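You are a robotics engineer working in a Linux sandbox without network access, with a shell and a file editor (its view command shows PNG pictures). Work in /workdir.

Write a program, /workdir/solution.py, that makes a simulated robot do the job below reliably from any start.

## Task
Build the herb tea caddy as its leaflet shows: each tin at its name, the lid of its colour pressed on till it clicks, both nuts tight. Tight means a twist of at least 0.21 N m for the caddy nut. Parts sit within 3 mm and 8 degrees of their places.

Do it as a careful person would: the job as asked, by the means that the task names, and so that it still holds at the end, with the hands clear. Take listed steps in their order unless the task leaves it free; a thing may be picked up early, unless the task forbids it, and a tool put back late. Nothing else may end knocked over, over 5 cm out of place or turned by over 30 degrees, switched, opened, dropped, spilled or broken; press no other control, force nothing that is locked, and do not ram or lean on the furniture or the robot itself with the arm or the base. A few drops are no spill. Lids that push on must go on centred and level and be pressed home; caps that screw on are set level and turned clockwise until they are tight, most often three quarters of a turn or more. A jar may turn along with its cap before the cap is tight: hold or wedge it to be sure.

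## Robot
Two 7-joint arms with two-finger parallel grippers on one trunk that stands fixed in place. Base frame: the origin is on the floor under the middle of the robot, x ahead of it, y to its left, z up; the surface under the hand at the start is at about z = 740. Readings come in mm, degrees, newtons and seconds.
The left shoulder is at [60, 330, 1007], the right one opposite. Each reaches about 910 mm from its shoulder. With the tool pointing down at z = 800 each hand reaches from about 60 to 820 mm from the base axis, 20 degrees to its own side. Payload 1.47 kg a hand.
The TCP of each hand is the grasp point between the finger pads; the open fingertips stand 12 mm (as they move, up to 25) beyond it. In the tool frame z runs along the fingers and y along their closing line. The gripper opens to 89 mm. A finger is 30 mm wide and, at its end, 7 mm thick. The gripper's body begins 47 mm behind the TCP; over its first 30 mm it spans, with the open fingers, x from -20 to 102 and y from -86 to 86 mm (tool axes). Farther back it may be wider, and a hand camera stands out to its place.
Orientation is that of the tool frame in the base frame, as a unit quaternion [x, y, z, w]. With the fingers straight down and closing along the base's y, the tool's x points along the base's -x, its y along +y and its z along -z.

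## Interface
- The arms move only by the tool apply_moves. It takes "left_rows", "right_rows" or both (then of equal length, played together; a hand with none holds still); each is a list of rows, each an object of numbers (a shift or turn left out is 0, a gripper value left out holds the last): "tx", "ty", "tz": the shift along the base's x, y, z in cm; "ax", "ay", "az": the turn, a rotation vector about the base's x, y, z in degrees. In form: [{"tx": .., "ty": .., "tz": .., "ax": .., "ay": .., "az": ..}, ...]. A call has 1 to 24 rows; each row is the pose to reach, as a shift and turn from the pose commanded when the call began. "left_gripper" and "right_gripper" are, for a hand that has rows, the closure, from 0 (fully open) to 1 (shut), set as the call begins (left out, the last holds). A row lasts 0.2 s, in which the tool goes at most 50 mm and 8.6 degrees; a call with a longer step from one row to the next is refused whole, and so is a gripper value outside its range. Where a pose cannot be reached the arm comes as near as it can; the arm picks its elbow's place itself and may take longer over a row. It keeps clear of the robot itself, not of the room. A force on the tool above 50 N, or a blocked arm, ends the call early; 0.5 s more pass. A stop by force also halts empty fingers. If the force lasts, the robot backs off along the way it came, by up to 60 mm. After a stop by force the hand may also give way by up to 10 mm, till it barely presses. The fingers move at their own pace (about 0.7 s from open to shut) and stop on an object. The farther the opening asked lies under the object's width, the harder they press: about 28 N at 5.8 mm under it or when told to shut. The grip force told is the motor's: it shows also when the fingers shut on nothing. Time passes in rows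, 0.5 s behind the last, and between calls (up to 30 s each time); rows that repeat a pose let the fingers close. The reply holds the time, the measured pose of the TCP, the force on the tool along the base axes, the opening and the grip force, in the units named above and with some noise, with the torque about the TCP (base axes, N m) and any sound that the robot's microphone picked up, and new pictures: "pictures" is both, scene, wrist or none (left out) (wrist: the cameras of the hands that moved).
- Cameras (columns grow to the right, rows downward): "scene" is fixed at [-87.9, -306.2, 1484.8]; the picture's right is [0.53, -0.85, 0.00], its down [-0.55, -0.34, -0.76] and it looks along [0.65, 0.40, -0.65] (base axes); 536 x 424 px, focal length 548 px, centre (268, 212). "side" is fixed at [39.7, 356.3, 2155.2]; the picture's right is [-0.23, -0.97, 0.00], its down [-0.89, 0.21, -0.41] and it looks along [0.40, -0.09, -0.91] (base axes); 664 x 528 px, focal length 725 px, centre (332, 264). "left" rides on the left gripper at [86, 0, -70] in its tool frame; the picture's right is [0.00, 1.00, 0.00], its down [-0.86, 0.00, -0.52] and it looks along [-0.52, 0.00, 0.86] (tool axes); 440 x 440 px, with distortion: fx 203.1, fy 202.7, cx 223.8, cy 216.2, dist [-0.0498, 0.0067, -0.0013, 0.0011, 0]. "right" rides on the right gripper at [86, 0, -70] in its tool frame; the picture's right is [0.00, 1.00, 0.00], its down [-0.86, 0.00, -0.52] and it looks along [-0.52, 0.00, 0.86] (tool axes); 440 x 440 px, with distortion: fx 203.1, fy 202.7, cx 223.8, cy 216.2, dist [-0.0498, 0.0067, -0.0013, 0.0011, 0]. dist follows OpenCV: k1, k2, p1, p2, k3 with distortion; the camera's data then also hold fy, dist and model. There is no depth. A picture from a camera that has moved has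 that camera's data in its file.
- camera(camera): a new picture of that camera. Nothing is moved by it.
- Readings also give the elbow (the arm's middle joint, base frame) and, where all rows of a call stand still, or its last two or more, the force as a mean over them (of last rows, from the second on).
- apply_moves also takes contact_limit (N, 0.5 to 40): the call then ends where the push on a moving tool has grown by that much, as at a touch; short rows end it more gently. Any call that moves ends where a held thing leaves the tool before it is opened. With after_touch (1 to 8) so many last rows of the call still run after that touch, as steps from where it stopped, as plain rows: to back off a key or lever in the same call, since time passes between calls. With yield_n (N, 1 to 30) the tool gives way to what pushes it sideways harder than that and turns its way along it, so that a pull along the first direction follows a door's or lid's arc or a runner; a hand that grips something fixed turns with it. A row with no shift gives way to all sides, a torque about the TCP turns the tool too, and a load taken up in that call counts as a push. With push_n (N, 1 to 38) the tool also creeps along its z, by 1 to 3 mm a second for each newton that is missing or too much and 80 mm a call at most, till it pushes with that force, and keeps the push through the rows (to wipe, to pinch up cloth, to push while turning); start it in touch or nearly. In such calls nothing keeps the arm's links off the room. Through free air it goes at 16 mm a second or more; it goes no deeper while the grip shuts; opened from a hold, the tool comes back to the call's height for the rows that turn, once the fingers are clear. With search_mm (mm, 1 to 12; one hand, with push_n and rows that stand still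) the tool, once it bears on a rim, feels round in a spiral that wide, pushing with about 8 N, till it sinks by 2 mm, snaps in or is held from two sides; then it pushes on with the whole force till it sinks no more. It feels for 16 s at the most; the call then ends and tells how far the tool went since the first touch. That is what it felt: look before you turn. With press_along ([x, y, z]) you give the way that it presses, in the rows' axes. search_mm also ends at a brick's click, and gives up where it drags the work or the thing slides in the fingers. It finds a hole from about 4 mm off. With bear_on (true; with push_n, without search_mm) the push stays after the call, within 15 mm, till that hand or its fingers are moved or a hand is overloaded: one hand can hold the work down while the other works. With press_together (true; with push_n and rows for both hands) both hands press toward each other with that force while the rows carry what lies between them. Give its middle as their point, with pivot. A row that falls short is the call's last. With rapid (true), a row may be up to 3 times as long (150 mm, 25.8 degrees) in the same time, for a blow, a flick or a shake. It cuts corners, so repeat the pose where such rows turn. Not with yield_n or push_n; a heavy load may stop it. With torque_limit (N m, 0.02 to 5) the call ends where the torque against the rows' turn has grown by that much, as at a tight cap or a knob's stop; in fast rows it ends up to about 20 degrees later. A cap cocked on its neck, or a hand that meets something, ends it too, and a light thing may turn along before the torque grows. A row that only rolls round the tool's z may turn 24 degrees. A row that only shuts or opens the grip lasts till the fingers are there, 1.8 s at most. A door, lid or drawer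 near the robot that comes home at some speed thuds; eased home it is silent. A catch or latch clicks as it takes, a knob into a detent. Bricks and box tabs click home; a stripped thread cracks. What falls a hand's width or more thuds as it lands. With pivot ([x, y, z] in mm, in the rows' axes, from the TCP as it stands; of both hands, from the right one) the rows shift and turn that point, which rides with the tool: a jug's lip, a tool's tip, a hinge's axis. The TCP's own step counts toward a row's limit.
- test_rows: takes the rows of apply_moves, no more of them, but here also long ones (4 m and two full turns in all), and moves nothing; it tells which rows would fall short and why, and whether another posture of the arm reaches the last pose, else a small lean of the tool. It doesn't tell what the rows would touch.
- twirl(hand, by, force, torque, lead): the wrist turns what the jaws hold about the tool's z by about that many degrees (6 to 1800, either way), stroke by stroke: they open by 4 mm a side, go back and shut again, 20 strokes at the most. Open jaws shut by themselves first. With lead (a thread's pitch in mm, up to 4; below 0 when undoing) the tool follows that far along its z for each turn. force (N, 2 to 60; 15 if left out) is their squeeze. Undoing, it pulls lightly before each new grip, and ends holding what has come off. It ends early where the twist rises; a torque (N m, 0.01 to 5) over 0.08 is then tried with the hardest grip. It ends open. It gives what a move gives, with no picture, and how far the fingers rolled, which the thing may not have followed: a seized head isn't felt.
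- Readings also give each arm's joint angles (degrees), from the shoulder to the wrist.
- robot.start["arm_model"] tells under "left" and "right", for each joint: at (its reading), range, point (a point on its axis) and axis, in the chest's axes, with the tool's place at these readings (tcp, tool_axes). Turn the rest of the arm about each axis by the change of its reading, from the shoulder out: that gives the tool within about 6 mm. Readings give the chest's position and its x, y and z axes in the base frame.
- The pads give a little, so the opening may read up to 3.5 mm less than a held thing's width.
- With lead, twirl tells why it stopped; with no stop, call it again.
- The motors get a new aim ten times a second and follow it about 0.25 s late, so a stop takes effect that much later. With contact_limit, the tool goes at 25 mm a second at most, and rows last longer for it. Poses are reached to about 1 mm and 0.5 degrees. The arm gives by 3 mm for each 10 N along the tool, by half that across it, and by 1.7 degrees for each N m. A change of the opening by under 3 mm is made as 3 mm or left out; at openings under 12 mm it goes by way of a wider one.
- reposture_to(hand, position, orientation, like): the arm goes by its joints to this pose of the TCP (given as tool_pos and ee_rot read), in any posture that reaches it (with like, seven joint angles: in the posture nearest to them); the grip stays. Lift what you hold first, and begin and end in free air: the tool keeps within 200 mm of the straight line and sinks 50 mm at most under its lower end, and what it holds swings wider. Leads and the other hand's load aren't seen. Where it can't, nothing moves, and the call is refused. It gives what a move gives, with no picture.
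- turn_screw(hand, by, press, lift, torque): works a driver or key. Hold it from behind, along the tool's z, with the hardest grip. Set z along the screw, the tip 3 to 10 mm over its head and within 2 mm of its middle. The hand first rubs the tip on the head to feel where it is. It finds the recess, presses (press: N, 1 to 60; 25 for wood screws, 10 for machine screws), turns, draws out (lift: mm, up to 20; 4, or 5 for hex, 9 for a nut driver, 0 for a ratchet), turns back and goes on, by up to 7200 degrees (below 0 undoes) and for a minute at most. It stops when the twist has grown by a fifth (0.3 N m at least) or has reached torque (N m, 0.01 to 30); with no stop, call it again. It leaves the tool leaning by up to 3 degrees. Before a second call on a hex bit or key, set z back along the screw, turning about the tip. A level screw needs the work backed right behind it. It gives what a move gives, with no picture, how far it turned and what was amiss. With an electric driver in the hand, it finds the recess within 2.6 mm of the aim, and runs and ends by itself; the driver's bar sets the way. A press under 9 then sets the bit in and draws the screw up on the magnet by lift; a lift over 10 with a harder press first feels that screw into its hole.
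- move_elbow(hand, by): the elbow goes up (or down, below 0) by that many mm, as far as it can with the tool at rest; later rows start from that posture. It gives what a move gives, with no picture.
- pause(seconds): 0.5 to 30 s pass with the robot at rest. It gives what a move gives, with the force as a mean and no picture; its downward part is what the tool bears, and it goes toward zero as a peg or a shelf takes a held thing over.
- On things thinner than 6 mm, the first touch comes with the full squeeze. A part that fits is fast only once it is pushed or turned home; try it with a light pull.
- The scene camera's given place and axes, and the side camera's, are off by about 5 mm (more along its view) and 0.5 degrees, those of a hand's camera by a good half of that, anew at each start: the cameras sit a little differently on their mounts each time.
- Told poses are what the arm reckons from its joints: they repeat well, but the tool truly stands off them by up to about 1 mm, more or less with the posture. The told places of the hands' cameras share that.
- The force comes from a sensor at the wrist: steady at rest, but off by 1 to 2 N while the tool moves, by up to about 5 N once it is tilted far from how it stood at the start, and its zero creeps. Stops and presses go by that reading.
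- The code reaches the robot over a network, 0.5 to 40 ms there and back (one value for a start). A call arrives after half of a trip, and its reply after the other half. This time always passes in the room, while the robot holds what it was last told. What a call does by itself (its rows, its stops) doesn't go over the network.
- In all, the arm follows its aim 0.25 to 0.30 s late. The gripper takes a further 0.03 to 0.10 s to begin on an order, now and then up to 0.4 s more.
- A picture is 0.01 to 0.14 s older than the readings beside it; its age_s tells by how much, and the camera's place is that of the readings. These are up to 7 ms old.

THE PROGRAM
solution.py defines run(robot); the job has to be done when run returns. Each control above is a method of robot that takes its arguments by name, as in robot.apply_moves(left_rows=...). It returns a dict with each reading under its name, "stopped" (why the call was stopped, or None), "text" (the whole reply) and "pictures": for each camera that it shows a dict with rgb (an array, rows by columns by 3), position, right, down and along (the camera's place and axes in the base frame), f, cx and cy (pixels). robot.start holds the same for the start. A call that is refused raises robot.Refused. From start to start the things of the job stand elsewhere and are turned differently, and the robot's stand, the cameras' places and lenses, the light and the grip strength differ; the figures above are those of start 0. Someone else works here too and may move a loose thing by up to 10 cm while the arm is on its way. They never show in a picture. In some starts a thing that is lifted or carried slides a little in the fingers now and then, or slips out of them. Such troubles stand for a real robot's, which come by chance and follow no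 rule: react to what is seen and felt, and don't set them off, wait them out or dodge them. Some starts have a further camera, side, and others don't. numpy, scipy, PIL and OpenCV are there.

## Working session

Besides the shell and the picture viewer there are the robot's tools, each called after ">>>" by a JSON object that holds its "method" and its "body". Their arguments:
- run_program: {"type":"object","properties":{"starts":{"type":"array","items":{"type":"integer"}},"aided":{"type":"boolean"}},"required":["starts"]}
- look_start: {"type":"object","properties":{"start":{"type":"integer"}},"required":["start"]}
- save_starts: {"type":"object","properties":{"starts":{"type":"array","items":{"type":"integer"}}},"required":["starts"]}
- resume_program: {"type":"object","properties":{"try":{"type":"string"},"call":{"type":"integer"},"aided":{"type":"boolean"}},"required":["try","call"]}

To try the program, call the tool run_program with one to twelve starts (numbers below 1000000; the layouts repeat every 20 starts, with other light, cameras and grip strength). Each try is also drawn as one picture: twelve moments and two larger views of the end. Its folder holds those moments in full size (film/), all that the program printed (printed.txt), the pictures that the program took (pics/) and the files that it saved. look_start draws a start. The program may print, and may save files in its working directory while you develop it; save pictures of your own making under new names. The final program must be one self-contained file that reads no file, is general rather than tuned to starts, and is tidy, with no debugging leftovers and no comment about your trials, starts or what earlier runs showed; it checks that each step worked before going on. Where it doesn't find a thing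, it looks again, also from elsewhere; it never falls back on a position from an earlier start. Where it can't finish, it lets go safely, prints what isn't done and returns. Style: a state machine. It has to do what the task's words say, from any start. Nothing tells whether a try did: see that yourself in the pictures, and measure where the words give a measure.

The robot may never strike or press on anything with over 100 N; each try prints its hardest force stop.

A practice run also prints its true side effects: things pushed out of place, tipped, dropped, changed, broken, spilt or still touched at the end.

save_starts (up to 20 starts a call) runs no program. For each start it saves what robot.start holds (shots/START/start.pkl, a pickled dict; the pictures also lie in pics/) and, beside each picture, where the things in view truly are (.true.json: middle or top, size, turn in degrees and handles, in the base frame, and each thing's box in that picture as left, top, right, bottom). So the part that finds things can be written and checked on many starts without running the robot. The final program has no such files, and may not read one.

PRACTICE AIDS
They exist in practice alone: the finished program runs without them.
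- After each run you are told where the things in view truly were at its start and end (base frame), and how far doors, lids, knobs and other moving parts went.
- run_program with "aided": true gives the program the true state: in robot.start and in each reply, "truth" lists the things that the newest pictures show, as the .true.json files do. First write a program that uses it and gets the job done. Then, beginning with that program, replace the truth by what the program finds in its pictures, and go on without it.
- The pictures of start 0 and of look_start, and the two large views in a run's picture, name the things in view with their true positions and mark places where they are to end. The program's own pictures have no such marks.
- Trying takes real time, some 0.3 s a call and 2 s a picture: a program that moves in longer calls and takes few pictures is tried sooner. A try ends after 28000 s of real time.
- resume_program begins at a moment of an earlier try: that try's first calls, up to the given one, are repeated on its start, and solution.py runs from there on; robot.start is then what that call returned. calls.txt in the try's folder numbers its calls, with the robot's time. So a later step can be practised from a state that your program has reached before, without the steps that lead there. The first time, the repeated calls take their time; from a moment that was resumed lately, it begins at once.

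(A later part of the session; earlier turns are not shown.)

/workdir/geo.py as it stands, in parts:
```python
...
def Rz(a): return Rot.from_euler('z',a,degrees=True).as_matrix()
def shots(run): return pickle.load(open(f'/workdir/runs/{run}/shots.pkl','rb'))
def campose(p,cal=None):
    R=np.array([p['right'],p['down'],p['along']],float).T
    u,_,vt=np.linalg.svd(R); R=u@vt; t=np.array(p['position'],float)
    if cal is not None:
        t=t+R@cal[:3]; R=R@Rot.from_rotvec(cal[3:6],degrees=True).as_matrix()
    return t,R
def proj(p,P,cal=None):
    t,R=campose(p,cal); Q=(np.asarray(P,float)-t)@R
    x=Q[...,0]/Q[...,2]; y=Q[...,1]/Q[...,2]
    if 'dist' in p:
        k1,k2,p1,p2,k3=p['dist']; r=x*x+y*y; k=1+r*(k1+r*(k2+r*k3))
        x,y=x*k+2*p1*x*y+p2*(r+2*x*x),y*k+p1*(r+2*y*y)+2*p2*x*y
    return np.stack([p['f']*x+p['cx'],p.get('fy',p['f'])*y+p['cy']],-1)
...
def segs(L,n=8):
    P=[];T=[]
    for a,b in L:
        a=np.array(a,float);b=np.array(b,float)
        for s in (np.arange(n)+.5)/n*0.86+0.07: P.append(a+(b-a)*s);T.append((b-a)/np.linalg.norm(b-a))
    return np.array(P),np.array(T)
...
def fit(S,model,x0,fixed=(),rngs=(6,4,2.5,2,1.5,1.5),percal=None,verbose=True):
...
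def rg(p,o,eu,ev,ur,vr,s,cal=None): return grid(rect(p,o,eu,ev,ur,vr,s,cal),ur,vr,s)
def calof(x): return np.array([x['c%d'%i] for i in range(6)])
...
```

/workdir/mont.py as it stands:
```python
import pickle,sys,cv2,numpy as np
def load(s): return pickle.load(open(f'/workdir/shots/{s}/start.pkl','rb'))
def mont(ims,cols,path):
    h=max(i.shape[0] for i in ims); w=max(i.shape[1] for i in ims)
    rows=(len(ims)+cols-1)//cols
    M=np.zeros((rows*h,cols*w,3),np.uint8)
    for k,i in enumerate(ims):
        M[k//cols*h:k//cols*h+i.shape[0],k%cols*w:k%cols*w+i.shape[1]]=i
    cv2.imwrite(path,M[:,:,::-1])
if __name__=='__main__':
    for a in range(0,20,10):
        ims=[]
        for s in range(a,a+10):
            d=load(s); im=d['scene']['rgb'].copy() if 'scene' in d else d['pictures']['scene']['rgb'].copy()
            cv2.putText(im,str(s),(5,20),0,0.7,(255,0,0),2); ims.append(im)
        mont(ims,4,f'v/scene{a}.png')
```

>>> {"method": "run_program", "body": {"starts": [2,3,5,6,8,9,10,13,16,18,19]}}

```text
start 2: the program ran to its end; ended at 39 s after 26 calls; force stops 0; side effects: none; picture: runs/017_start2/film.png
truly, at the start (base frame, mm): herb caddy box middle [630.0, 116.0, 774.0], turned 15.0 degrees; long divider middle [590.0, 410.0, 767.0], turned -90.0 degrees; cross divider middle [670.0, 482.0, 767.0], turned -90.0 degrees; cross divider middle [670.0, 338.0, 767.0], turned -90.0 degrees; chamomile tin middle [779.0, -295.0, 779.0], turned 134.0 degrees; mint tin middle [816.0, -189.0, 774.0], turned -44.0 degrees; horchata tin middle [755.0, -118.0, 779.0], turned -90.0 degrees; aniseed tin middle [693.0, -305.0, 779.0], turned 36.0 degrees; guayusa tin middle [682.0, -225.0, 779.0], turned -144.0 degrees; verbena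 tin middle [673.0, -118.0, 779.0], turned -90.0 degrees; caddy handle middle [789.0, 494.0, 781.0], turned -48.0 degrees; yellow tin lid middle [468.0, -331.0, 752.0], turned 1.0 degrees; green tin lid middle [515.0, -200.0, 756.0], turned -90.0 degrees; pink tin lid middle [515.0, -118.0, 756.0], turned -90.0 degrees; blue tin lid middle [582.0, -336.0, 754.0], turned 85.0 degrees; purple tin lid middle [593.0, -200.0, 756.0], turned -90.0 degrees
truly, at the end (base frame, mm): herb caddy box middle [630.0, 116.0, 774.0], turned 15.0 degrees; long divider middle [590.0, 410.0, 767.0], turned -90.0 degrees; cross divider middle [670.0, 482.0, 767.0], turned -90.0 degrees; cross divider middle [670.0, 338.0, 767.0], turned -90.0 degrees; chamomile tin middle [779.0, -295.0, 779.0], turned 134.0 degrees; mint tin middle [816.0, -189.0, 774.0], turned -44.0 degrees; horchata tin middle [755.0, -118.0, 779.0], turned -90.0 degrees; aniseed tin middle [693.0, -305.0, 779.0], turned 36.0 degrees; guayusa tin middle [682.0, -225.0, 779.0], turned -144.0 degrees; verbena tin middle [673.0, -118.0, 779.0], turned -90.0 degrees; caddy handle middle [789.0, 494.0, 781.0], turned -48.0 degrees; yellow tin lid middle [468.0, -331.0, 752.0], turned 1.0 degrees; green tin lid middle [515.0, -200.0, 756.0], turned -90.0 degrees; pink tin lid middle [515.0, -118.0, 756.0], turned -90.0 degrees; blue tin lid middle [582.0, -336.0, 754.0], turned 85.0 degrees; purple tin lid middle [593.0, -200.0, 756.0], turned -90.0 degrees

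start 3: the program ran to its end; ended at 39 s after 26 calls; force stops 0; side effects: none; picture: runs/017_start3/film.png
truly, at the start (base frame, mm): herb caddy box middle [557.0, 243.0, 774.0], turned 169.0 degrees; long divider middle [530.0, 509.0, 767.0], turned -91.0 degrees; cross divider middle [611.0, 580.0, 767.0], turned -91.0 degrees; cross divider middle [609.0, 436.0, 767.0], turned -91.0 degrees; chamomile tin middle [767.0, -189.0, 774.0], turned -6.0 degrees; mint tin middle [762.0, -96.0, 775.0], turned -127.0 degrees; horchata tin middle [728.0, 16.0, 779.0], turned 92.0 degrees; aniseed tin middle [623.0, -160.0, 779.0], turned 176.0 degrees; guayusa tin middle [623.0, -100.0, 779.0], turned -90.0 degrees; verbena tin middle [623.0, -18.0, 779.0], turned -90.0 degrees; caddy handle middle [722.0, 578.0, 781.0], turned 114.0 degrees; yellow tin lid middle [410.0, -222.0, 752.0], turned 58.0 degrees; green tin lid middle [465.0, -131.0, 756.0], turned 22.0 degrees; pink tin lid middle [465.0, -18.0, 756.0], turned -90.0 degrees; blue tin lid middle [546.0, -226.0, 756.0], turned 155.0 degrees; purple tin lid middle [543.0, -100.0, 756.0], turned -90.0 degrees
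truly, at the end (base frame, mm): herb caddy box middle [557.0, 243.0, 774.0], turned 169.0 degrees; long divider middle [530.0, 509.0, 767.0], turned -91.0 degrees; cross divider middle [611.0, 580.0, 767.0], turned -91.0 degrees; cross divider middle [609.0, 436.0, 767.0], turned -91.0 degrees; chamomile tin middle [767.0, -189.0, 774.0], turned -6.0 degrees; mint tin middle [762.0, -96.0, 775.0], turned -127.0 degrees; horchata tin middle [728.0, 16.0, 779.0], turned 92.0 degrees; aniseed tin middle [623.0, -160.0, 779.0], turned 176.0 degrees; guayusa tin middle [623.0, -100.0, 779.0], turned -90.0 degrees; verbena tin middle [623.0, -18.0, 779.0], turned -90.0 degrees; caddy handle middle [722.0, 578.0, 781.0], turned 114.0 degrees; yellow tin lid middle [410.0, -222.0, 752.0], turned 58.0 degrees; green tin lid middle [465.0, -131.0, 756.0], turned 22.0 degrees; pink tin lid middle [465.0, -18.0, 756.0], turned -90.0 degrees; blue tin lid middle [546.0, -226.0, 756.0], turned 155.0 degrees; purple tin lid middle [543.0, -100.0, 756.0], turned -90.0 degrees

start 5: the program ran to its end; ended at 40 s after 26 calls; force stops 0; side effects: none; picture: runs/017_start5/film.png
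truly, at the start (base frame, mm): herb caddy box middle [575.0, 186.0, 774.0], turned 153.0 degrees; long divider middle [533.0, 510.0, 767.0], turned -90.0 degrees; cross divider middle [613.0, 581.0, 767.0], turned -90.0 degrees; cross divider middle [612.0, 437.0, 767.0], turned -90.0 degrees; chamomile tin middle [786.0, -178.0, 763.0], turned -84.0 degrees; mint tin middle [737.0, -103.0, 779.0], turned -134.0 degrees; horchata tin middle [705.0, -18.0, 779.0], turned -90.0 degrees; aniseed tin middle [623.0, -213.0, 779.0], turned -91.0 degrees; guayusa tin middle [623.0, -100.0, 779.0], turned -90.0 degrees; verbena tin middle [638.0, -5.0, 779.0], turned -60.0 degrees; caddy handle middle [698.0, 509.0, 790.0], turned -90.0 degrees; yellow tin lid middle [425.0, -243.0, 752.0], turned -64.0 degrees; green tin lid middle [465.0, -100.0, 756.0], turned -90.0 degrees; pink tin lid middle [465.0, -18.0, 756.0], turned -90.0 degrees; blue tin lid middle [553.0, -218.0, 756.0], turned -104.0 degrees; purple tin lid middle [543.0, -100.0, 756.0], turned -90.0 degrees
truly, at the end (base frame, mm): herb caddy box middle [575.0, 186.0, 774.0], turned 153.0 degrees; long divider middle [533.0, 510.0, 767.0], turned -90.0 degrees; cross divider middle [613.0, 581.0, 767.0], turned -90.0 degrees; cross divider middle [612.0, 437.0, 767.0], turned -90.0 degrees; chamomile tin middle [786.0, -178.0, 763.0], turned -84.0 degrees; mint tin middle [737.0, -103.0, 779.0], turned -134.0 degrees; horchata tin middle [705.0, -18.0, 779.0], turned -90.0 degrees; aniseed tin middle [623.0, -213.0, 779.0], turned -91.0 degrees; guayusa tin middle [623.0, -100.0, 779.0], turned -90.0 degrees; verbena tin middle [638.0, -5.0, 779.0], turned -60.0 degrees; caddy handle middle [698.0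, 509.0, 790.0], turned -90.0 degrees; yellow tin lid middle [425.0, -243.0, 752.0], turned -64.0 degrees; green tin lid middle [465.0, -100.0, 756.0], turned -90.0 degrees; pink tin lid middle [465.0, -18.0, 756.0], turned -90.0 degrees; blue tin lid middle [553.0, -218.0, 756.0], turned -104.0 degrees; purple tin lid middle [543.0, -100.0, 756.0], turned -90.0 degrees

start 6: the program ran to its end; ended at 39 s after 26 calls; force stops 0; side effects: none; picture: runs/017_start6/film.png
truly, at the start (base frame, mm): herb caddy box middle [612.0, 166.0, 774.0], turned -15.0 degrees; long divider middle [590.0, 510.0, 767.0], turned -90.0 degrees; cross divider middle [670.0, 582.0, 767.0], turned -90.0 degrees; cross divider middle [670.0, 438.0, 767.0], turned -90.0 degrees; chamomile tin middle [830.0, -181.0, 770.0], turned -95.0 degrees; mint tin middle [834.0, -60.0, 770.0], turned 107.0 degrees; horchata tin middle [755.0, -18.0, 779.0], turned -90.0 degrees; aniseed tin middle [667.0, -270.0, 763.0], turned -179.0 degrees; guayusa tin middle [663.0, -111.0, 779.0], turned -135.0 degrees; verbena tin middle [685.0, -3.0, 779.0], turned 96.0 degrees; caddy handle middle [755.0, 587.0, 786.0], turned -70.0 degrees; yellow tin lid middle [515.0, -182.0, 756.0], turned -90.0 degrees; green tin lid middle [515.0, -100.0, 756.0], turned -90.0 degrees; pink tin lid middle [515.0, -18.0, 756.0], turned -90.0 degrees; blue tin lid middle [593.0, -182.0, 756.0], turned -90.0 degrees; purple tin lid middle [593.0, -100.0, 756.0], turned -90.0 degrees
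truly, at the end (base frame, mm): herb caddy box middle [612.0, 166.0, 774.0], turned -15.0 degrees; long divider middle [590.0, 510.0, 767.0], turned -90.0 degrees; cross divider middle [670.0, 582.0, 767.0], turned -90.0 degrees; cross divider middle [670.0, 438.0, 767.0], turned -90.0 degrees; chamomile tin middle [830.0, -181.0, 770.0], turned -95.0 degrees; mint tin middle [834.0, -60.0, 770.0], turned 107.0 degrees; horchata tin middle [755.0, -18.0, 779.0], turned -90.0 degrees; aniseed tin middle [667.0, -270.0, 763.0], turned -179.0 degrees; guayusa tin middle [663.0, -111.0, 779.0], turned -135.0 degrees; verbena tin middle [685.0, -3.0, 779.0], turned 96.0 degrees; caddy handle middle [755.0, 587.0, 786.0], turned -70.0 degrees; yellow tin lid middle [515.0, -182.0, 756.0], turned -90.0 degrees; green tin lid middle [515.0, -100.0, 756.0], turned -90.0 degrees; pink tin lid middle [515.0, -18.0, 756.0], turned -90.0 degrees; blue tin lid middle [593.0, -182.0, 756.0], turned -90.0 degrees; purple tin lid middle [593.0, -100.0, 756.0], turned -90.0 degrees

start 8: the program ran to its end; ended at 40 s after 26 calls; force stops 0; side effects: none; picture: runs/017_start8/film.png
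truly, at the start (base frame, mm): herb caddy box middle [557.0, 171.0, 774.0], turned -20.0 degrees; long divider middle [540.0, 460.0, 767.0], turned -90.0 degrees; cross divider middle [620.0, 532.0, 767.0], turned -90.0 degrees; cross divider middle [620.0, 388.0, 767.0], turned -90.0 degrees; chamomile tin middle [705.0, -232.0, 779.0], turned -90.0 degrees; mint tin middle [794.0, -174.0, 763.0], turned -99.0 degrees; horchata tin middle [691.0, -47.0, 779.0], turned 18.0 degrees; aniseed tin middle [611.0, -262.0, 779.0], turned 170.0 degrees; guayusa tin middle [617.0, -187.0, 779.0], turned -173.0 degrees; verbena tin middle [623.0, -68.0, 779.0], turned -90.0 degrees; caddy handle middle [703.0, 546.0, 786.0], turned 92.0 degrees; yellow tin lid middle [445.0, -288.0, 753.0], turned -1.0 degrees; green tin lid middle [465.0, -150.0, 756.0], turned -90.0 degrees; pink tin lid middle [465.0, -68.0, 756.0], turned -90.0 degrees; blue tin lid middle [543.0, -232.0, 756.0], turned -90.0 degrees; purple tin lid middle [543.0, -150.0, 756.0], turned -90.0 degrees
truly, at the end (base frame, mm): herb caddy box middle [557.0, 171.0, 774.0], turned -20.0 degrees; long divider middle [540.0, 460.0, 767.0], turned -90.0 degrees; cross divider middle [620.0, 532.0, 767.0], turned -90.0 degrees; cross divider middle [620.0, 388.0, 767.0], turned -90.0 degrees; chamomile tin middle [705.0, -232.0, 779.0], turned -90.0 degrees; mint tin middle [794.0, -174.0, 763.0], turned -99.0 degrees; horchata tin middle [691.0, -47.0, 779.0], turned 18.0 degrees; aniseed tin middle [611.0, -262.0, 779.0], turned 170.0 degrees; guayusa tin middle [617.0, -187.0, 779.0], turned -173.0 degrees; verbena tin middle [623.0, -68.0, 779.0], turned -90.0 degrees; caddy handle middle [703.0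, 546.0, 786.0], turned 92.0 degrees; yellow tin lid middle [445.0, -288.0, 753.0], turned -1.0 degrees; green tin lid middle [465.0, -150.0, 756.0], turned -90.0 degrees; pink tin lid middle [465.0, -68.0, 756.0], turned -90.0 degrees; blue tin lid middle [543.0, -232.0, 756.0], turned -90.0 degrees; purple tin lid middle [543.0, -150.0, 756.0], turned -90.0 degrees

start 9: the program ran to its end; ended at 40 s after 26 calls; force stops 0; side effects: none; picture: runs/017_start9/film.png
truly, at the start (base frame, mm): herb caddy box middle [624.0, 82.0, 774.0], turned -23.0 degrees; long divider middle [590.0, 410.0, 767.0], turned -90.0 degrees; cross divider middle [670.0, 482.0, 767.0], turned -90.0 degrees; cross divider middle [670.0, 338.0, 767.0], turned -90.0 degrees; chamomile tin middle [758.0, -288.0, 779.0], turned -88.0 degrees; mint tin middle [785.0, -213.0, 779.0], turned -2.0 degrees; horchata tin middle [752.0, -124.0, 779.0], turned -88.0 degrees; aniseed tin middle [676.0, -291.0, 779.0], turned -88.0 degrees; guayusa tin middle [673.0, -209.0, 779.0], turned -88.0 degrees; verbena tin middle [669.0, -100.0, 779.0], turned -116.0 degrees; caddy handle middle [768.0, 356.0, 786.0], turned -97.0 degrees; yellow tin lid middle [542.0, -277.0, 756.0], turned 3.0 degrees; green tin lid middle [515.0, -215.0, 756.0], turned -88.0 degrees; pink tin lid middle [512.0, -133.0, 756.0], turned -88.0 degrees; blue tin lid middle [645.0, -394.0, 747.0], turned -70.0 degrees; purple tin lid middle [593.0, -212.0, 756.0], turned -88.0 degrees
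truly, at the end (base frame, mm): herb caddy box middle [624.0, 82.0, 774.0], turned -23.0 degrees; long divider middle [590.0, 410.0, 767.0], turned -90.0 degrees; cross divider middle [670.0, 482.0, 767.0], turned -90.0 degrees; cross divider middle [670.0, 338.0, 767.0], turned -90.0 degrees; chamomile tin middle [758.0, -288.0, 779.0], turned -88.0 degrees; mint tin middle [785.0, -213.0, 779.0], turned -2.0 degrees; horchata tin middle [752.0, -124.0, 779.0], turned -88.0 degrees; aniseed tin middle [676.0, -291.0, 779.0], turned -88.0 degrees; guayusa tin middle [673.0, -209.0, 779.0], turned -88.0 degrees; verbena tin middle [669.0, -100.0, 779.0], turned -116.0 degrees; caddy handle middle [768.0, 356.0, 786.0], turned -97.0 degrees; yellow tin lid middle [542.0, -277.0, 756.0], turned 3.0 degrees; green tin lid middle [515.0, -215.0, 756.0], turned -88.0 degrees; pink tin lid middle [512.0, -133.0, 756.0], turned -88.0 degrees; blue tin lid middle [645.0, -394.0, 747.0], turned -70.0 degrees; purple tin lid middle [593.0, -212.0, 756.0], turned -88.0 degrees

start 10: the program ran to its end; ended at 40 s after 26 calls; force stops 0; side effects: none; picture: runs/017_start10/film.png
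truly, at the start (base frame, mm): herb caddy box middle [630.0, 233.0, 774.0], turned -27.0 degrees; long divider middle [596.0, 572.0, 767.0], turned -89.0 degrees; cross divider middle [675.0, 645.0, 767.0], turned -89.0 degrees; cross divider middle [677.0, 501.0, 767.0], turned -89.0 degrees; chamomile tin middle [776.0, -143.0, 779.0], turned -13.0 degrees; mint tin middle [736.0, -57.0, 779.0], turned 173.0 degrees; horchata tin middle [755.0, 32.0, 779.0], turned -90.0 degrees; aniseed tin middle [673.0, -132.0, 779.0], turned -90.0 degrees; guayusa tin middle [659.0, -43.0, 779.0], turned 167.0 degrees; verbena tin middle [687.0, 44.0, 779.0], turned 116.0 degrees; caddy handle middle [770.0, 646.0, 786.0], turned 114.0 degrees; yellow tin lid middle [499.0, -165.0, 756.0], turned 156.0 degrees; green tin lid middle [515.0, -50.0, 756.0], turned -90.0 degrees; pink tin lid middle [515.0, 32.0, 756.0], turned -90.0 degrees; blue tin lid middle [570.0, -211.0, 747.0], turned 178.0 degrees; purple tin lid middle [593.0, -50.0, 756.0], turned -90.0 degrees
truly, at the end (base frame, mm): herb caddy box middle [630.0, 233.0, 774.0], turned -27.0 degrees; long divider middle [596.0, 572.0, 767.0], turned -89.0 degrees; cross divider middle [675.0, 645.0, 767.0], turned -89.0 degrees; cross divider middle [677.0, 501.0, 767.0], turned -89.0 degrees; chamomile tin middle [776.0, -143.0, 779.0], turned -13.0 degrees; mint tin middle [736.0, -57.0, 779.0], turned 173.0 degrees; horchata tin middle [755.0, 32.0, 779.0], turned -90.0 degrees; aniseed tin middle [673.0, -132.0, 779.0], turned -90.0 degrees; guayusa tin middle [659.0, -43.0, 779.0], turned 167.0 degrees; verbena tin middle [687.0, 44.0, 779.0], turned 116.0 degrees; caddy handle middle [770.0, 646.0, 786.0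], turned 114.0 degrees; yellow tin lid middle [499.0, -165.0, 756.0], turned 156.0 degrees; green tin lid middle [515.0, -50.0, 756.0], turned -90.0 degrees; pink tin lid middle [515.0, 32.0, 756.0], turned -90.0 degrees; blue tin lid middle [570.0, -211.0, 747.0], turned 178.0 degrees; purple tin lid middle [593.0, -50.0, 756.0], turned -90.0 degrees

start 13: the program ran to its end; ended at 39 s after 26 calls; force stops 0; side effects: none; picture: runs/017_start13/film.png
truly, at the start (base frame, mm): herb caddy box middle [635.0, 193.0, 774.0], turned 12.0 degrees; long divider middle [585.0, 519.0, 767.0], turned -88.0 degrees; cross divider middle [663.0, 593.0, 767.0], turned -88.0 degrees; cross divider middle [668.0, 449.0, 767.0], turned -88.0 degrees; chamomile tin middle [785.0, -194.0, 779.0], turned 102.0 degrees; mint tin middle [767.0, -75.0, 779.0], turned 26.0 degrees; horchata tin middle [760.0, 12.0, 779.0], turned 142.0 degrees; aniseed tin middle [673.0, -182.0, 779.0], turned -90.0 degrees; guayusa tin middle [673.0, -100.0, 779.0], turned -90.0 degrees; verbena tin middle [673.0, -18.0, 779.0], turned -90.0 degrees; caddy handle middle [781.0, 591.0, 786.0], turned -49.0 degrees; yellow tin lid middle [548.0, -208.0, 756.0], turned 46.0 degrees; green tin lid middle [515.0, -100.0, 756.0], turned -90.0 degrees; pink tin lid middle [515.0, -18.0, 756.0], turned -90.0 degrees; blue tin lid middle [631.0, -260.0, 747.0], turned 178.0 degrees; purple tin lid middle [593.0, -100.0, 756.0], turned -90.0 degrees
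truly, at the end (base frame, mm): herb caddy box middle [635.0, 193.0, 774.0], turned 12.0 degrees; long divider middle [585.0, 519.0, 767.0], turned -88.0 degrees; cross divider middle [663.0, 593.0, 767.0], turned -88.0 degrees; cross divider middle [668.0, 449.0, 767.0], turned -88.0 degrees; chamomile tin middle [785.0, -194.0, 779.0], turned 102.0 degrees; mint tin middle [767.0, -75.0, 779.0], turned 26.0 degrees; horchata tin middle [760.0, 12.0, 779.0], turned 142.0 degrees; aniseed tin middle [673.0, -182.0, 779.0], turned -90.0 degrees; guayusa tin middle [673.0, -100.0, 779.0], turned -90.0 degrees; verbena tin middle [673.0, -18.0, 779.0], turned -90.0 degrees; caddy handle middle [781.0, 591.0, 786.0], turned -49.0 degrees; yellow tin lid middle [548.0, -208.0, 756.0], turned 46.0 degrees; green tin lid middle [515.0, -100.0, 756.0], turned -90.0 degrees; pink tin lid middle [515.0, -18.0, 756.0], turned -90.0 degrees; blue tin lid middle [631.0, -260.0, 747.0], turned 178.0 degrees; purple tin lid middle [593.0, -100.0, 756.0], turned -90.0 degrees

start 16: the program ran to its end; ended at 40 s after 26 calls; force stops 0; side effects: none; picture: runs/017_start16/film.png
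truly, at the start (base frame, mm): herb caddy box middle [628.0, 204.0, 774.0], turned -91.0 degrees; long divider middle [591.0, 512.0, 767.0], turned -89.0 degrees; cross divider middle [669.0, 586.0, 767.0], turned -89.0 degrees; cross divider middle [672.0, 442.0, 767.0], turned -89.0 degrees; chamomile tin middle [778.0, -198.0, 779.0], turned -95.0 degrees; mint tin middle [816.0, -101.0, 774.0], turned 24.0 degrees; horchata tin middle [745.0, -19.0, 779.0], turned -164.0 degrees; aniseed tin middle [673.0, -182.0, 779.0], turned -90.0 degrees; guayusa tin middle [673.0, -100.0, 779.0], turned -90.0 degrees; verbena tin middle [673.0, -18.0, 779.0], turned -90.0 degrees; caddy handle middle [628.0, 563.0, 786.0], turned 92.0 degrees; yellow tin lid middle [505.0, -225.0, 756.0], turned -171.0 degrees; green tin lid middle [515.0, -100.0, 756.0], turned -90.0 degrees; pink tin lid middle [515.0, -18.0, 756.0], turned -90.0 degrees; blue tin lid middle [584.0, -257.0, 747.0], turned 80.0 degrees; purple tin lid middle [593.0, -100.0, 756.0], turned -90.0 degrees
truly, at the end (base frame, mm): herb caddy box middle [628.0, 204.0, 774.0], turned -91.0 degrees; long divider middle [591.0, 512.0, 767.0], turned -89.0 degrees; cross divider middle [669.0, 586.0, 767.0], turned -89.0 degrees; cross divider middle [672.0, 442.0, 767.0], turned -89.0 degrees; chamomile tin middle [778.0, -198.0, 779.0], turned -95.0 degrees; mint tin middle [816.0, -101.0, 774.0], turned 24.0 degrees; horchata tin middle [745.0, -19.0, 779.0], turned -164.0 degrees; aniseed tin middle [673.0, -182.0, 779.0], turned -90.0 degrees; guayusa tin middle [673.0, -100.0, 779.0], turned -90.0 degrees; verbena tin middle [673.0, -18.0, 779.0], turned -90.0 degrees; caddy handle middle [628.0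, 563.0, 786.0], turned 92.0 degrees; yellow tin lid middle [505.0, -225.0, 756.0], turned -171.0 degrees; green tin lid middle [515.0, -100.0, 756.0], turned -90.0 degrees; pink tin lid middle [515.0, -18.0, 756.0], turned -90.0 degrees; blue tin lid middle [584.0, -257.0, 747.0], turned 80.0 degrees; purple tin lid middle [593.0, -100.0, 756.0], turned -90.0 degrees

start 18: the program ran to its end; ended at 42 s after 26 calls; force stops 0; side effects: none; picture: runs/017_start18/film.png
truly, at the start (base frame, mm): herb caddy box middle [584.0, 327.0, 774.0], turned -17.0 degrees; long divider middle [540.0, 610.0, 767.0], turned -90.0 degrees; cross divider middle [620.0, 682.0, 767.0], turned -90.0 degrees; cross divider middle [620.0, 538.0, 767.0], turned -90.0 degrees; chamomile tin middle [705.0, -82.0, 779.0], turned -90.0 degrees; mint tin middle [765.0, 9.0, 775.0], turned 28.0 degrees; horchata tin middle [705.0, 82.0, 779.0], turned -90.0 degrees; aniseed tin middle [622.0, -183.0, 763.0], turned 1.0 degrees; guayusa tin middle [623.0, 0.0, 779.0], turned -90.0 degrees; verbena tin middle [623.0, 82.0, 779.0], turned -90.0 degrees; caddy handle middle [705.0, 610.0, 790.0], turned -90.0 degrees; yellow tin lid middle [454.0, -151.0, 752.0], turned 11.0 degrees; green tin lid middle [465.0, 0.0, 756.0], turned -90.0 degrees; pink tin lid middle [465.0, 82.0, 756.0], turned -90.0 degrees; blue tin lid middle [543.0, -82.0, 756.0], turned -90.0 degrees; purple tin lid middle [543.0, 0.0, 756.0], turned -90.0 degrees
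truly, at the end (base frame, mm): herb caddy box middle [584.0, 327.0, 774.0], turned -17.0 degrees; long divider middle [540.0, 610.0, 767.0], turned -90.0 degrees; cross divider middle [620.0, 682.0, 767.0], turned -90.0 degrees; cross divider middle [620.0, 538.0, 767.0], turned -90.0 degrees; chamomile tin middle [705.0, -82.0, 779.0], turned -90.0 degrees; mint tin middle [765.0, 9.0, 775.0], turned 28.0 degrees; horchata tin middle [705.0, 82.0, 779.0], turned -90.0 degrees; aniseed tin middle [622.0, -183.0, 763.0], turned 1.0 degrees; guayusa tin middle [623.0, 0.0, 779.0], turned -90.0 degrees; verbena tin middle [623.0, 82.0, 779.0], turned -90.0 degrees; caddy handle middle [705.0, 610.0, 790.0], turned -90.0 degrees; yellow tin lid middle [454.0, -151.0, 752.0], turned 11.0 degrees; green tin lid middle [465.0, 0.0, 756.0], turned -90.0 degrees; pink tin lid middle [465.0, 82.0, 756.0], turned -90.0 degrees; blue tin lid middle [543.0, -82.0, 756.0], turned -90.0 degrees; purple tin lid middle [543.0, 0.0, 756.0], turned -90.0 degrees

start 19: the program ran to its end; ended at 40 s after 26 calls; force stops 0; side effects: none; picture: runs/017_start19/film.png
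truly, at the start (base frame, mm): herb caddy box middle [597.0, 201.0, 774.0], turned -90.0 degrees; long divider middle [537.0, 506.0, 767.0], turned -91.0 degrees; cross divider middle [618.0, 578.0, 767.0], turned -91.0 degrees; cross divider middle [617.0, 434.0, 767.0], turned -91.0 degrees; chamomile tin middle [705.0, -182.0, 779.0], turned -90.0 degrees; mint tin middle [767.0, -99.0, 774.0], turned -140.0 degrees; horchata tin middle [705.0, -18.0, 779.0], turned -90.0 degrees; aniseed tin middle [629.0, -273.0, 763.0], turned -179.0 degrees; guayusa tin middle [623.0, -100.0, 779.0], turned -90.0 degrees; verbena tin middle [623.0, -18.0, 779.0], turned -90.0 degrees; caddy handle middle [702.0, 505.0, 790.0], turned -91.0 degrees; yellow tin lid middle [438.0, -231.0, 753.0], turned 168.0 degrees; green tin lid middle [476.0, -87.0, 756.0], turned 89.0 degrees; pink tin lid middle [465.0, -18.0, 756.0], turned -90.0 degrees; blue tin lid middle [588.0, -166.0, 756.0], turned -3.0 degrees; purple tin lid middle [543.0, -100.0, 756.0], turned -90.0 degrees
truly, at the end (base frame, mm): herb caddy box middle [597.0, 201.0, 774.0], turned -90.0 degrees; long divider middle [537.0, 506.0, 767.0], turned -91.0 degrees; cross divider middle [618.0, 578.0, 767.0], turned -91.0 degrees; cross divider middle [617.0, 434.0, 767.0], turned -91.0 degrees; chamomile tin middle [705.0, -182.0, 779.0], turned -90.0 degrees; mint tin middle [767.0, -99.0, 774.0], turned -140.0 degrees; horchata tin middle [705.0, -18.0, 779.0], turned -90.0 degrees; aniseed tin middle [629.0, -273.0, 763.0], turned -179.0 degrees; guayusa tin middle [623.0, -100.0, 779.0], turned -90.0 degrees; verbena tin middle [623.0, -18.0, 779.0], turned -90.0 degrees; caddy handle middle [702.0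, 505.0, 790.0], turned -91.0 degrees; yellow tin lid middle [438.0, -231.0, 753.0], turned 168.0 degrees; green tin lid middle [476.0, -87.0, 756.0], turned 89.0 degrees; pink tin lid middle [465.0, -18.0, 756.0], turned -90.0 degrees; blue tin lid middle [588.0, -166.0, 756.0], turned -3.0 degrees; purple tin lid middle [543.0, -100.0, 756.0], turned -90.0 degrees
```

```bash
cd /workdir && python -c "
import cv2,pickle
from mont import mont
ims=[]
for s in (2,3,5,6,8,9,10,13,16,18,19):
    S=pickle.load(open(f'runs/017_start{s}/shots.pkl','rb'))
    for i in (2,8):
        im=S[i]['rgb'][:340].copy(); cv2.putText(im,str(s),(5,20),0,.7,(255,0,0),2); ims.append(im)
mont(ims,4,'v/a.png')"
```

```text
(no output)
```

View /workdir/v/a.png

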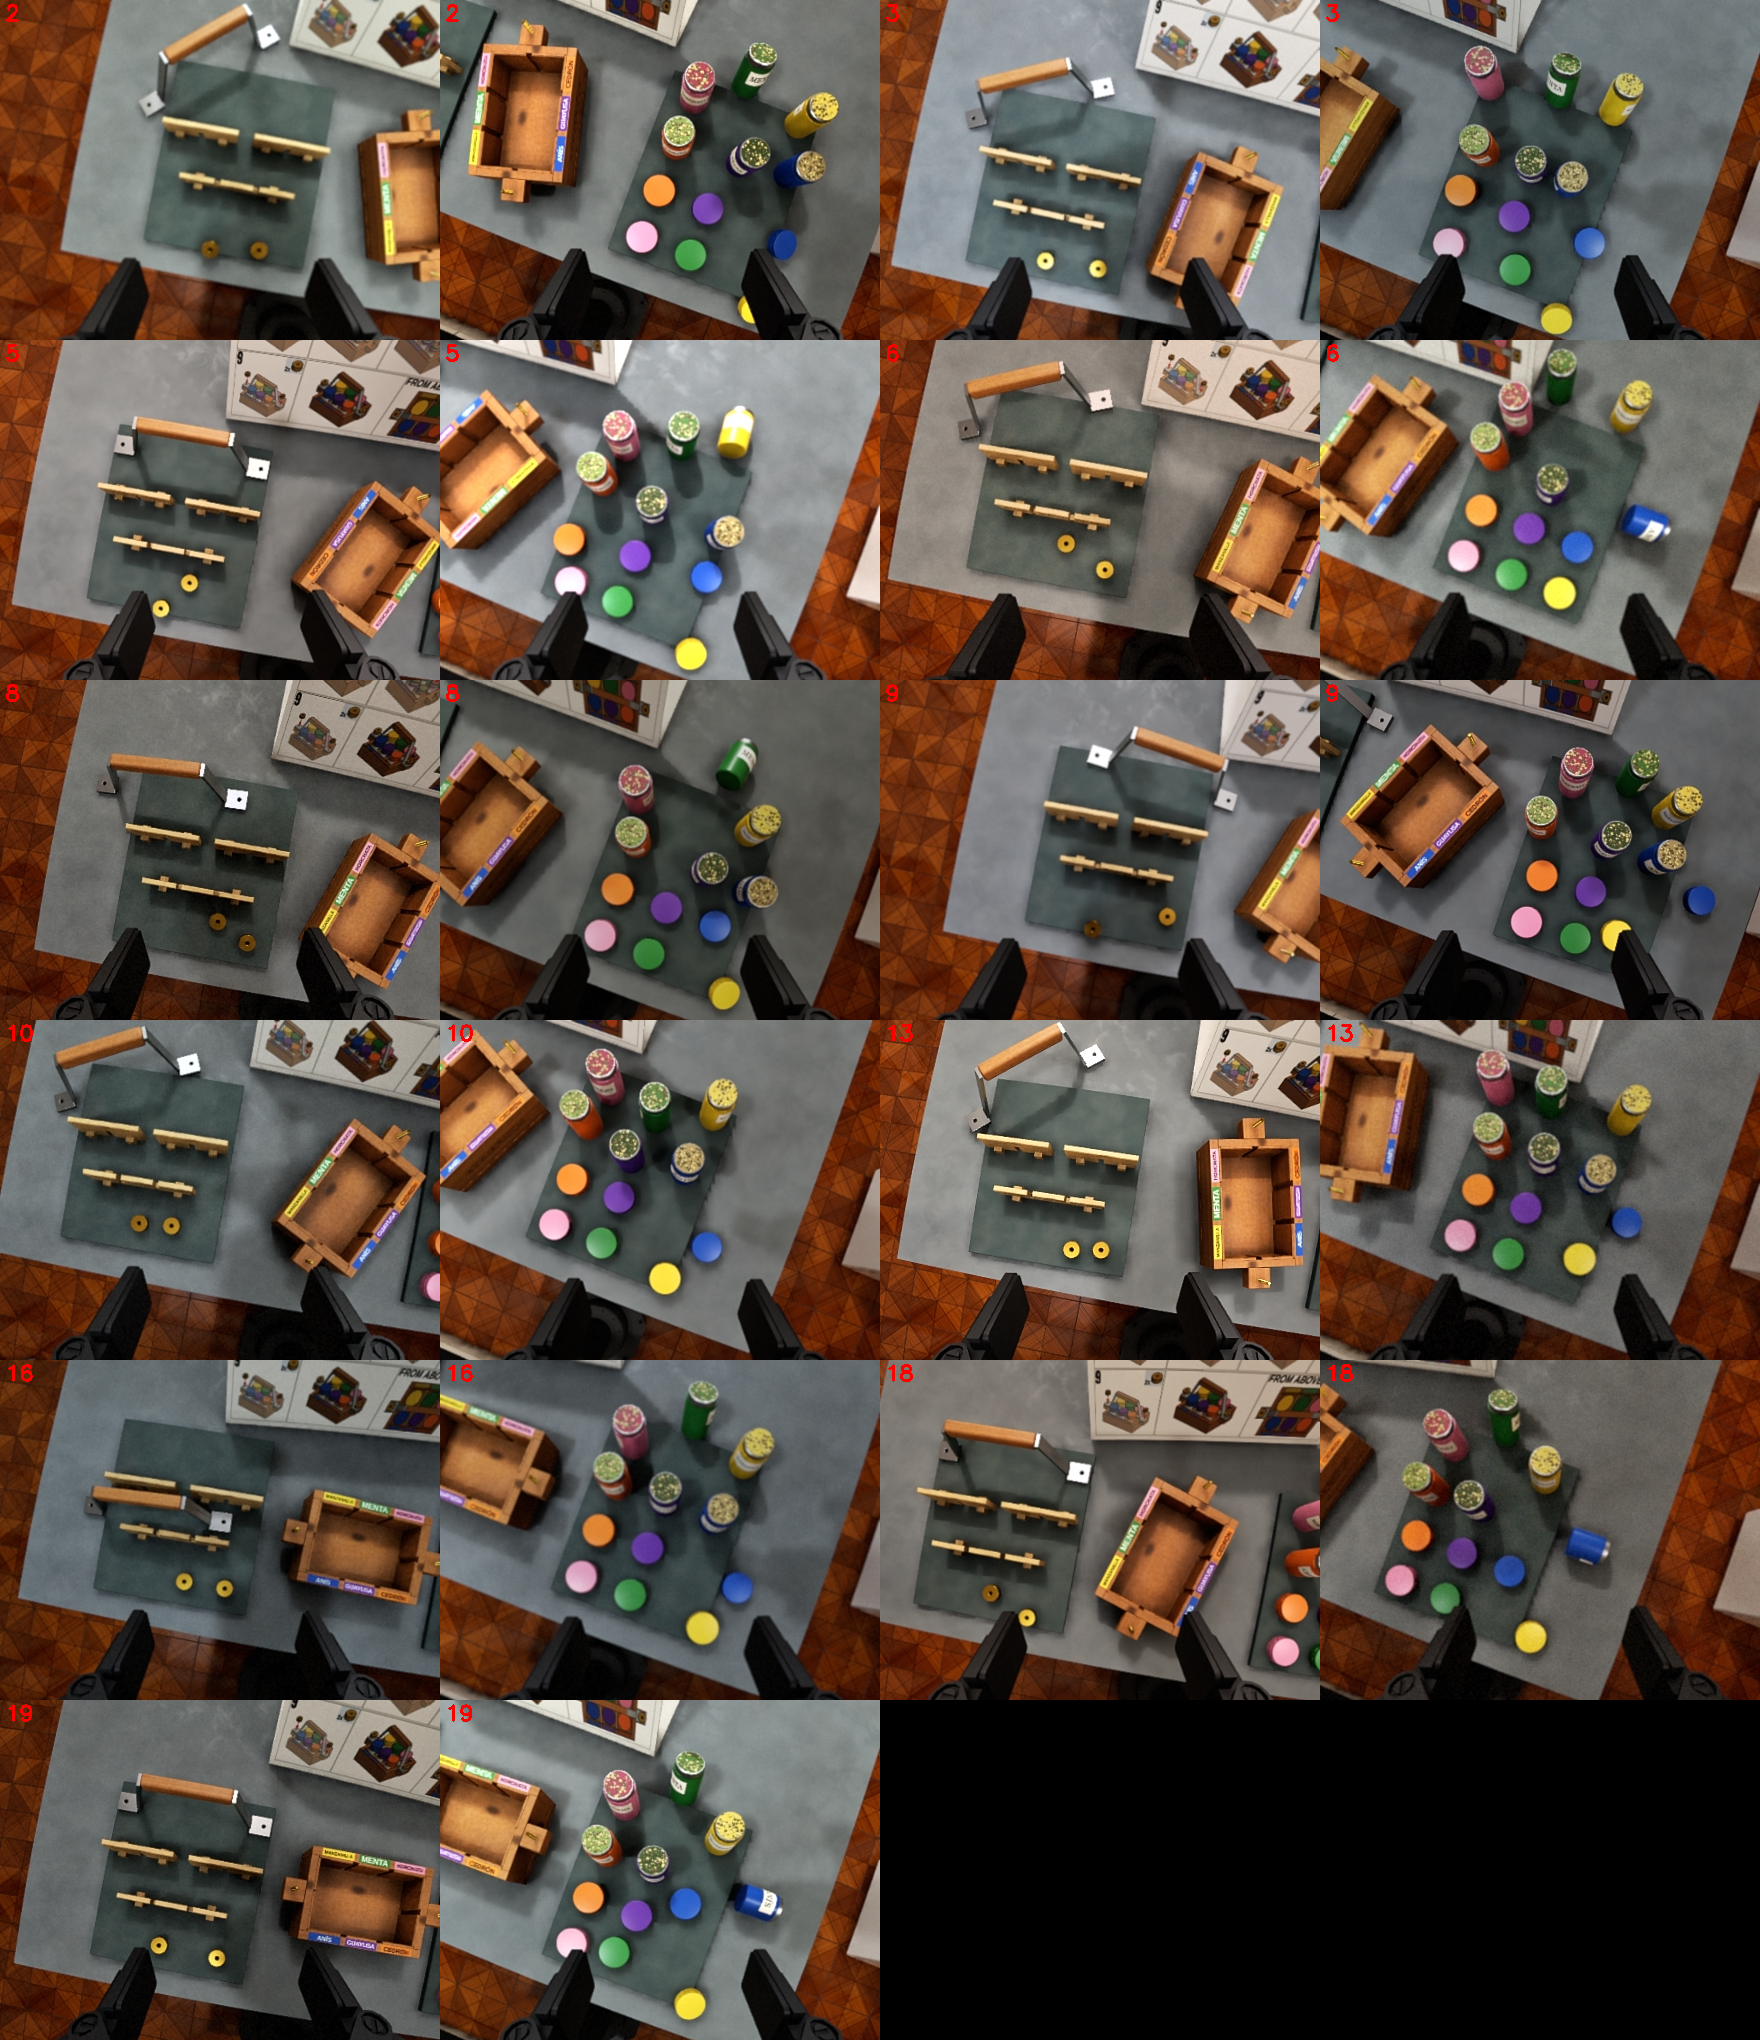

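```bash
cd /workdir && cat > dev/m7.py <<'EOF'
import sys; sys.path.insert(0,'/workdir')
from geo import *
S=shots('017_start10')
# table plane
ims=[rg(S[i],[0,0,749],[0,-1,0],[1,0,0],ur,(400,950),1.4) for i,ur in((2,(-750,-200)),(9,(-250,300)))]
mont(ims,2,'v/a.png')
d=pickle.load(open('shots/0/start.pkl','rb'))['pictures']
def tri(obs):
    r=least_squares(lambda X:np.concatenate([proj(d[c],X)-np.array(u) for c,u in obs]),[800,200,800]); return r.x,abs(r.fun).max()
print(tri([('side',(206,76)),('scene',(255,12))]),tri([('side',(225,208)),('scene',(222,143))]))
for u in((418,62),(419,191)):
    t,R=campose(d['side']); v=R@[(u[0]-332)/725,(u[1]-264)/725,1]
    for z in(740,1000,1020,1040): print(u,t+v*(z-t[2])/v[2])
EOF
python dev/m7.py
```

```text
(array([ 983.24,  389.76, 1010.42]), np.float64(0.9998098617927269)) (array([856.46, 414.61, 709.47]), np.float64(0.7139770358572832))
(418, 62) [1132.97 -114.41  740.  ]
(418, 62) [ 932.12  -27.93 1000.  ]
(418, 62) [ 916.66  -21.28 1020.  ]
(418, 62) [ 901.21  -14.63 1040.  ]
(419, 191) [784.8  -17.53 740.  ]
(419, 191) [ 647.91   51.15 1000.  ]
(419, 191) [ 637.38   56.43 1020.  ]
(419, 191) [ 626.85   61.71 1040.  ]
```

View /workdir/v/a.png

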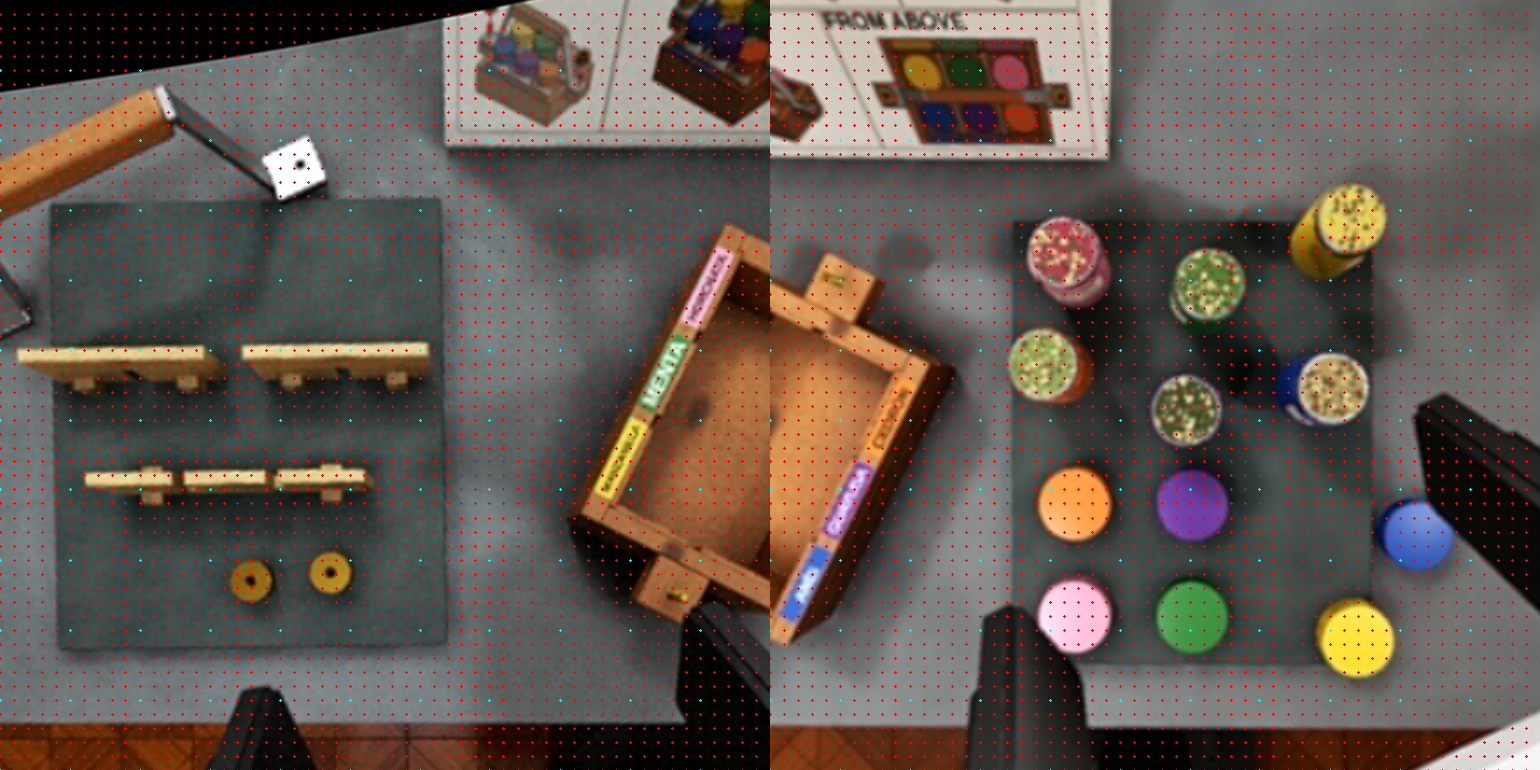

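```bash
cd /workdir && cat > dev/m7.py <<'EOF'
import sys; sys.path.insert(0,'/workdir')
from geo import *
from mont import load
S=shots('017_start10'); C={'c%d'%i:0 for i in range(6)}
def model(d,cam):
    up=np.array([np.sin(np.radians(d['lean'])),0,np.cos(np.radians(d['lean']))]); w=np.array([0,d['w'],0])
    P,T=segs([(-w,w),(w,w+up*d['h']),(-w,-w+up*d['h']),(w+up*d['h'],-w+up*d['h'])],20); R=Rz(d['yaw'])
    return P@R.T+[d['x'],d['y'],d['z']],T@R.T,np.ones(len(P),bool)
x=dict(C,x=851,y=220,z=742,yaw=0,w=216,lean=25,h=300)
x=fit([S[i] for i in(2,3,4,5,8,9,10)],model,x,list(C)+['h'],(10,8,6,4,3,2,2))
sc=load(10)['pictures']; print(sc.keys())
up=np.array([np.sin(np.radians(x['lean'])),0,np.cos(np.radians(x['lean']))])
ims=[rg(p,[x['x'],x['y'],x['z']],Rz(x['yaw'])@[0,-1,0],Rz(x['yaw'])@up,(-250,250),(-30,350),1.6) for p in(S[3],sc.get('side',sc['scene']))]
S=shots('004_start0'); cal=calof(pickle.load(open('cal0.pkl','rb')))
ims+=[rg(S[15],[547.3,523.4,749],[0.017,-1,0],[0,0,1],(-110,110),(-10,50),3.6,cal)]
ims+=[rg(S[12],[547.3,523.4,761],[0.017,-1,0],[1,0.017,0],(-140,140),(-20,110),2.8,cal)]
S=shots('017_start19'); S2=shots('007_start0')
ims+=[cv2.resize(S[7]['rgb'][200:330,170:290],None,fx=3,fy=3,interpolation=cv2.INTER_CUBIC)]
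print([(i,p['tag']) for i,p in enumerate(S2)])
mont(ims[:4],2,'v/a.png')
EOF
python dev/m7.py
```

```text
x=848.49 y=220.18 z=745.40 yaw=-0.11 w=211.61 lean=30.00
med 0.193 [0.13, 0.12, 0.07, 1.04, 1.61, 0.4, 1.8]
dict_keys(['scene', 'right', 'left', 'side'])
[(0, 'herb caddy box'), (1, 'cross'), (2, 'herb caddy box'), (3, 'cross'), (4, 'tin'), (5, 'herb caddy box'), (6, 'tin'), (7, 'tin'), (8, 'herb caddy box'), (9, 'tin'), (10, 'lid'), (11, 'verbena tin'), (12, 'lid'), (13, 'lid'), (14, 'lid'), (15, 'guayusa tin'), (16, 'lid'), (17, 'lid')]
```

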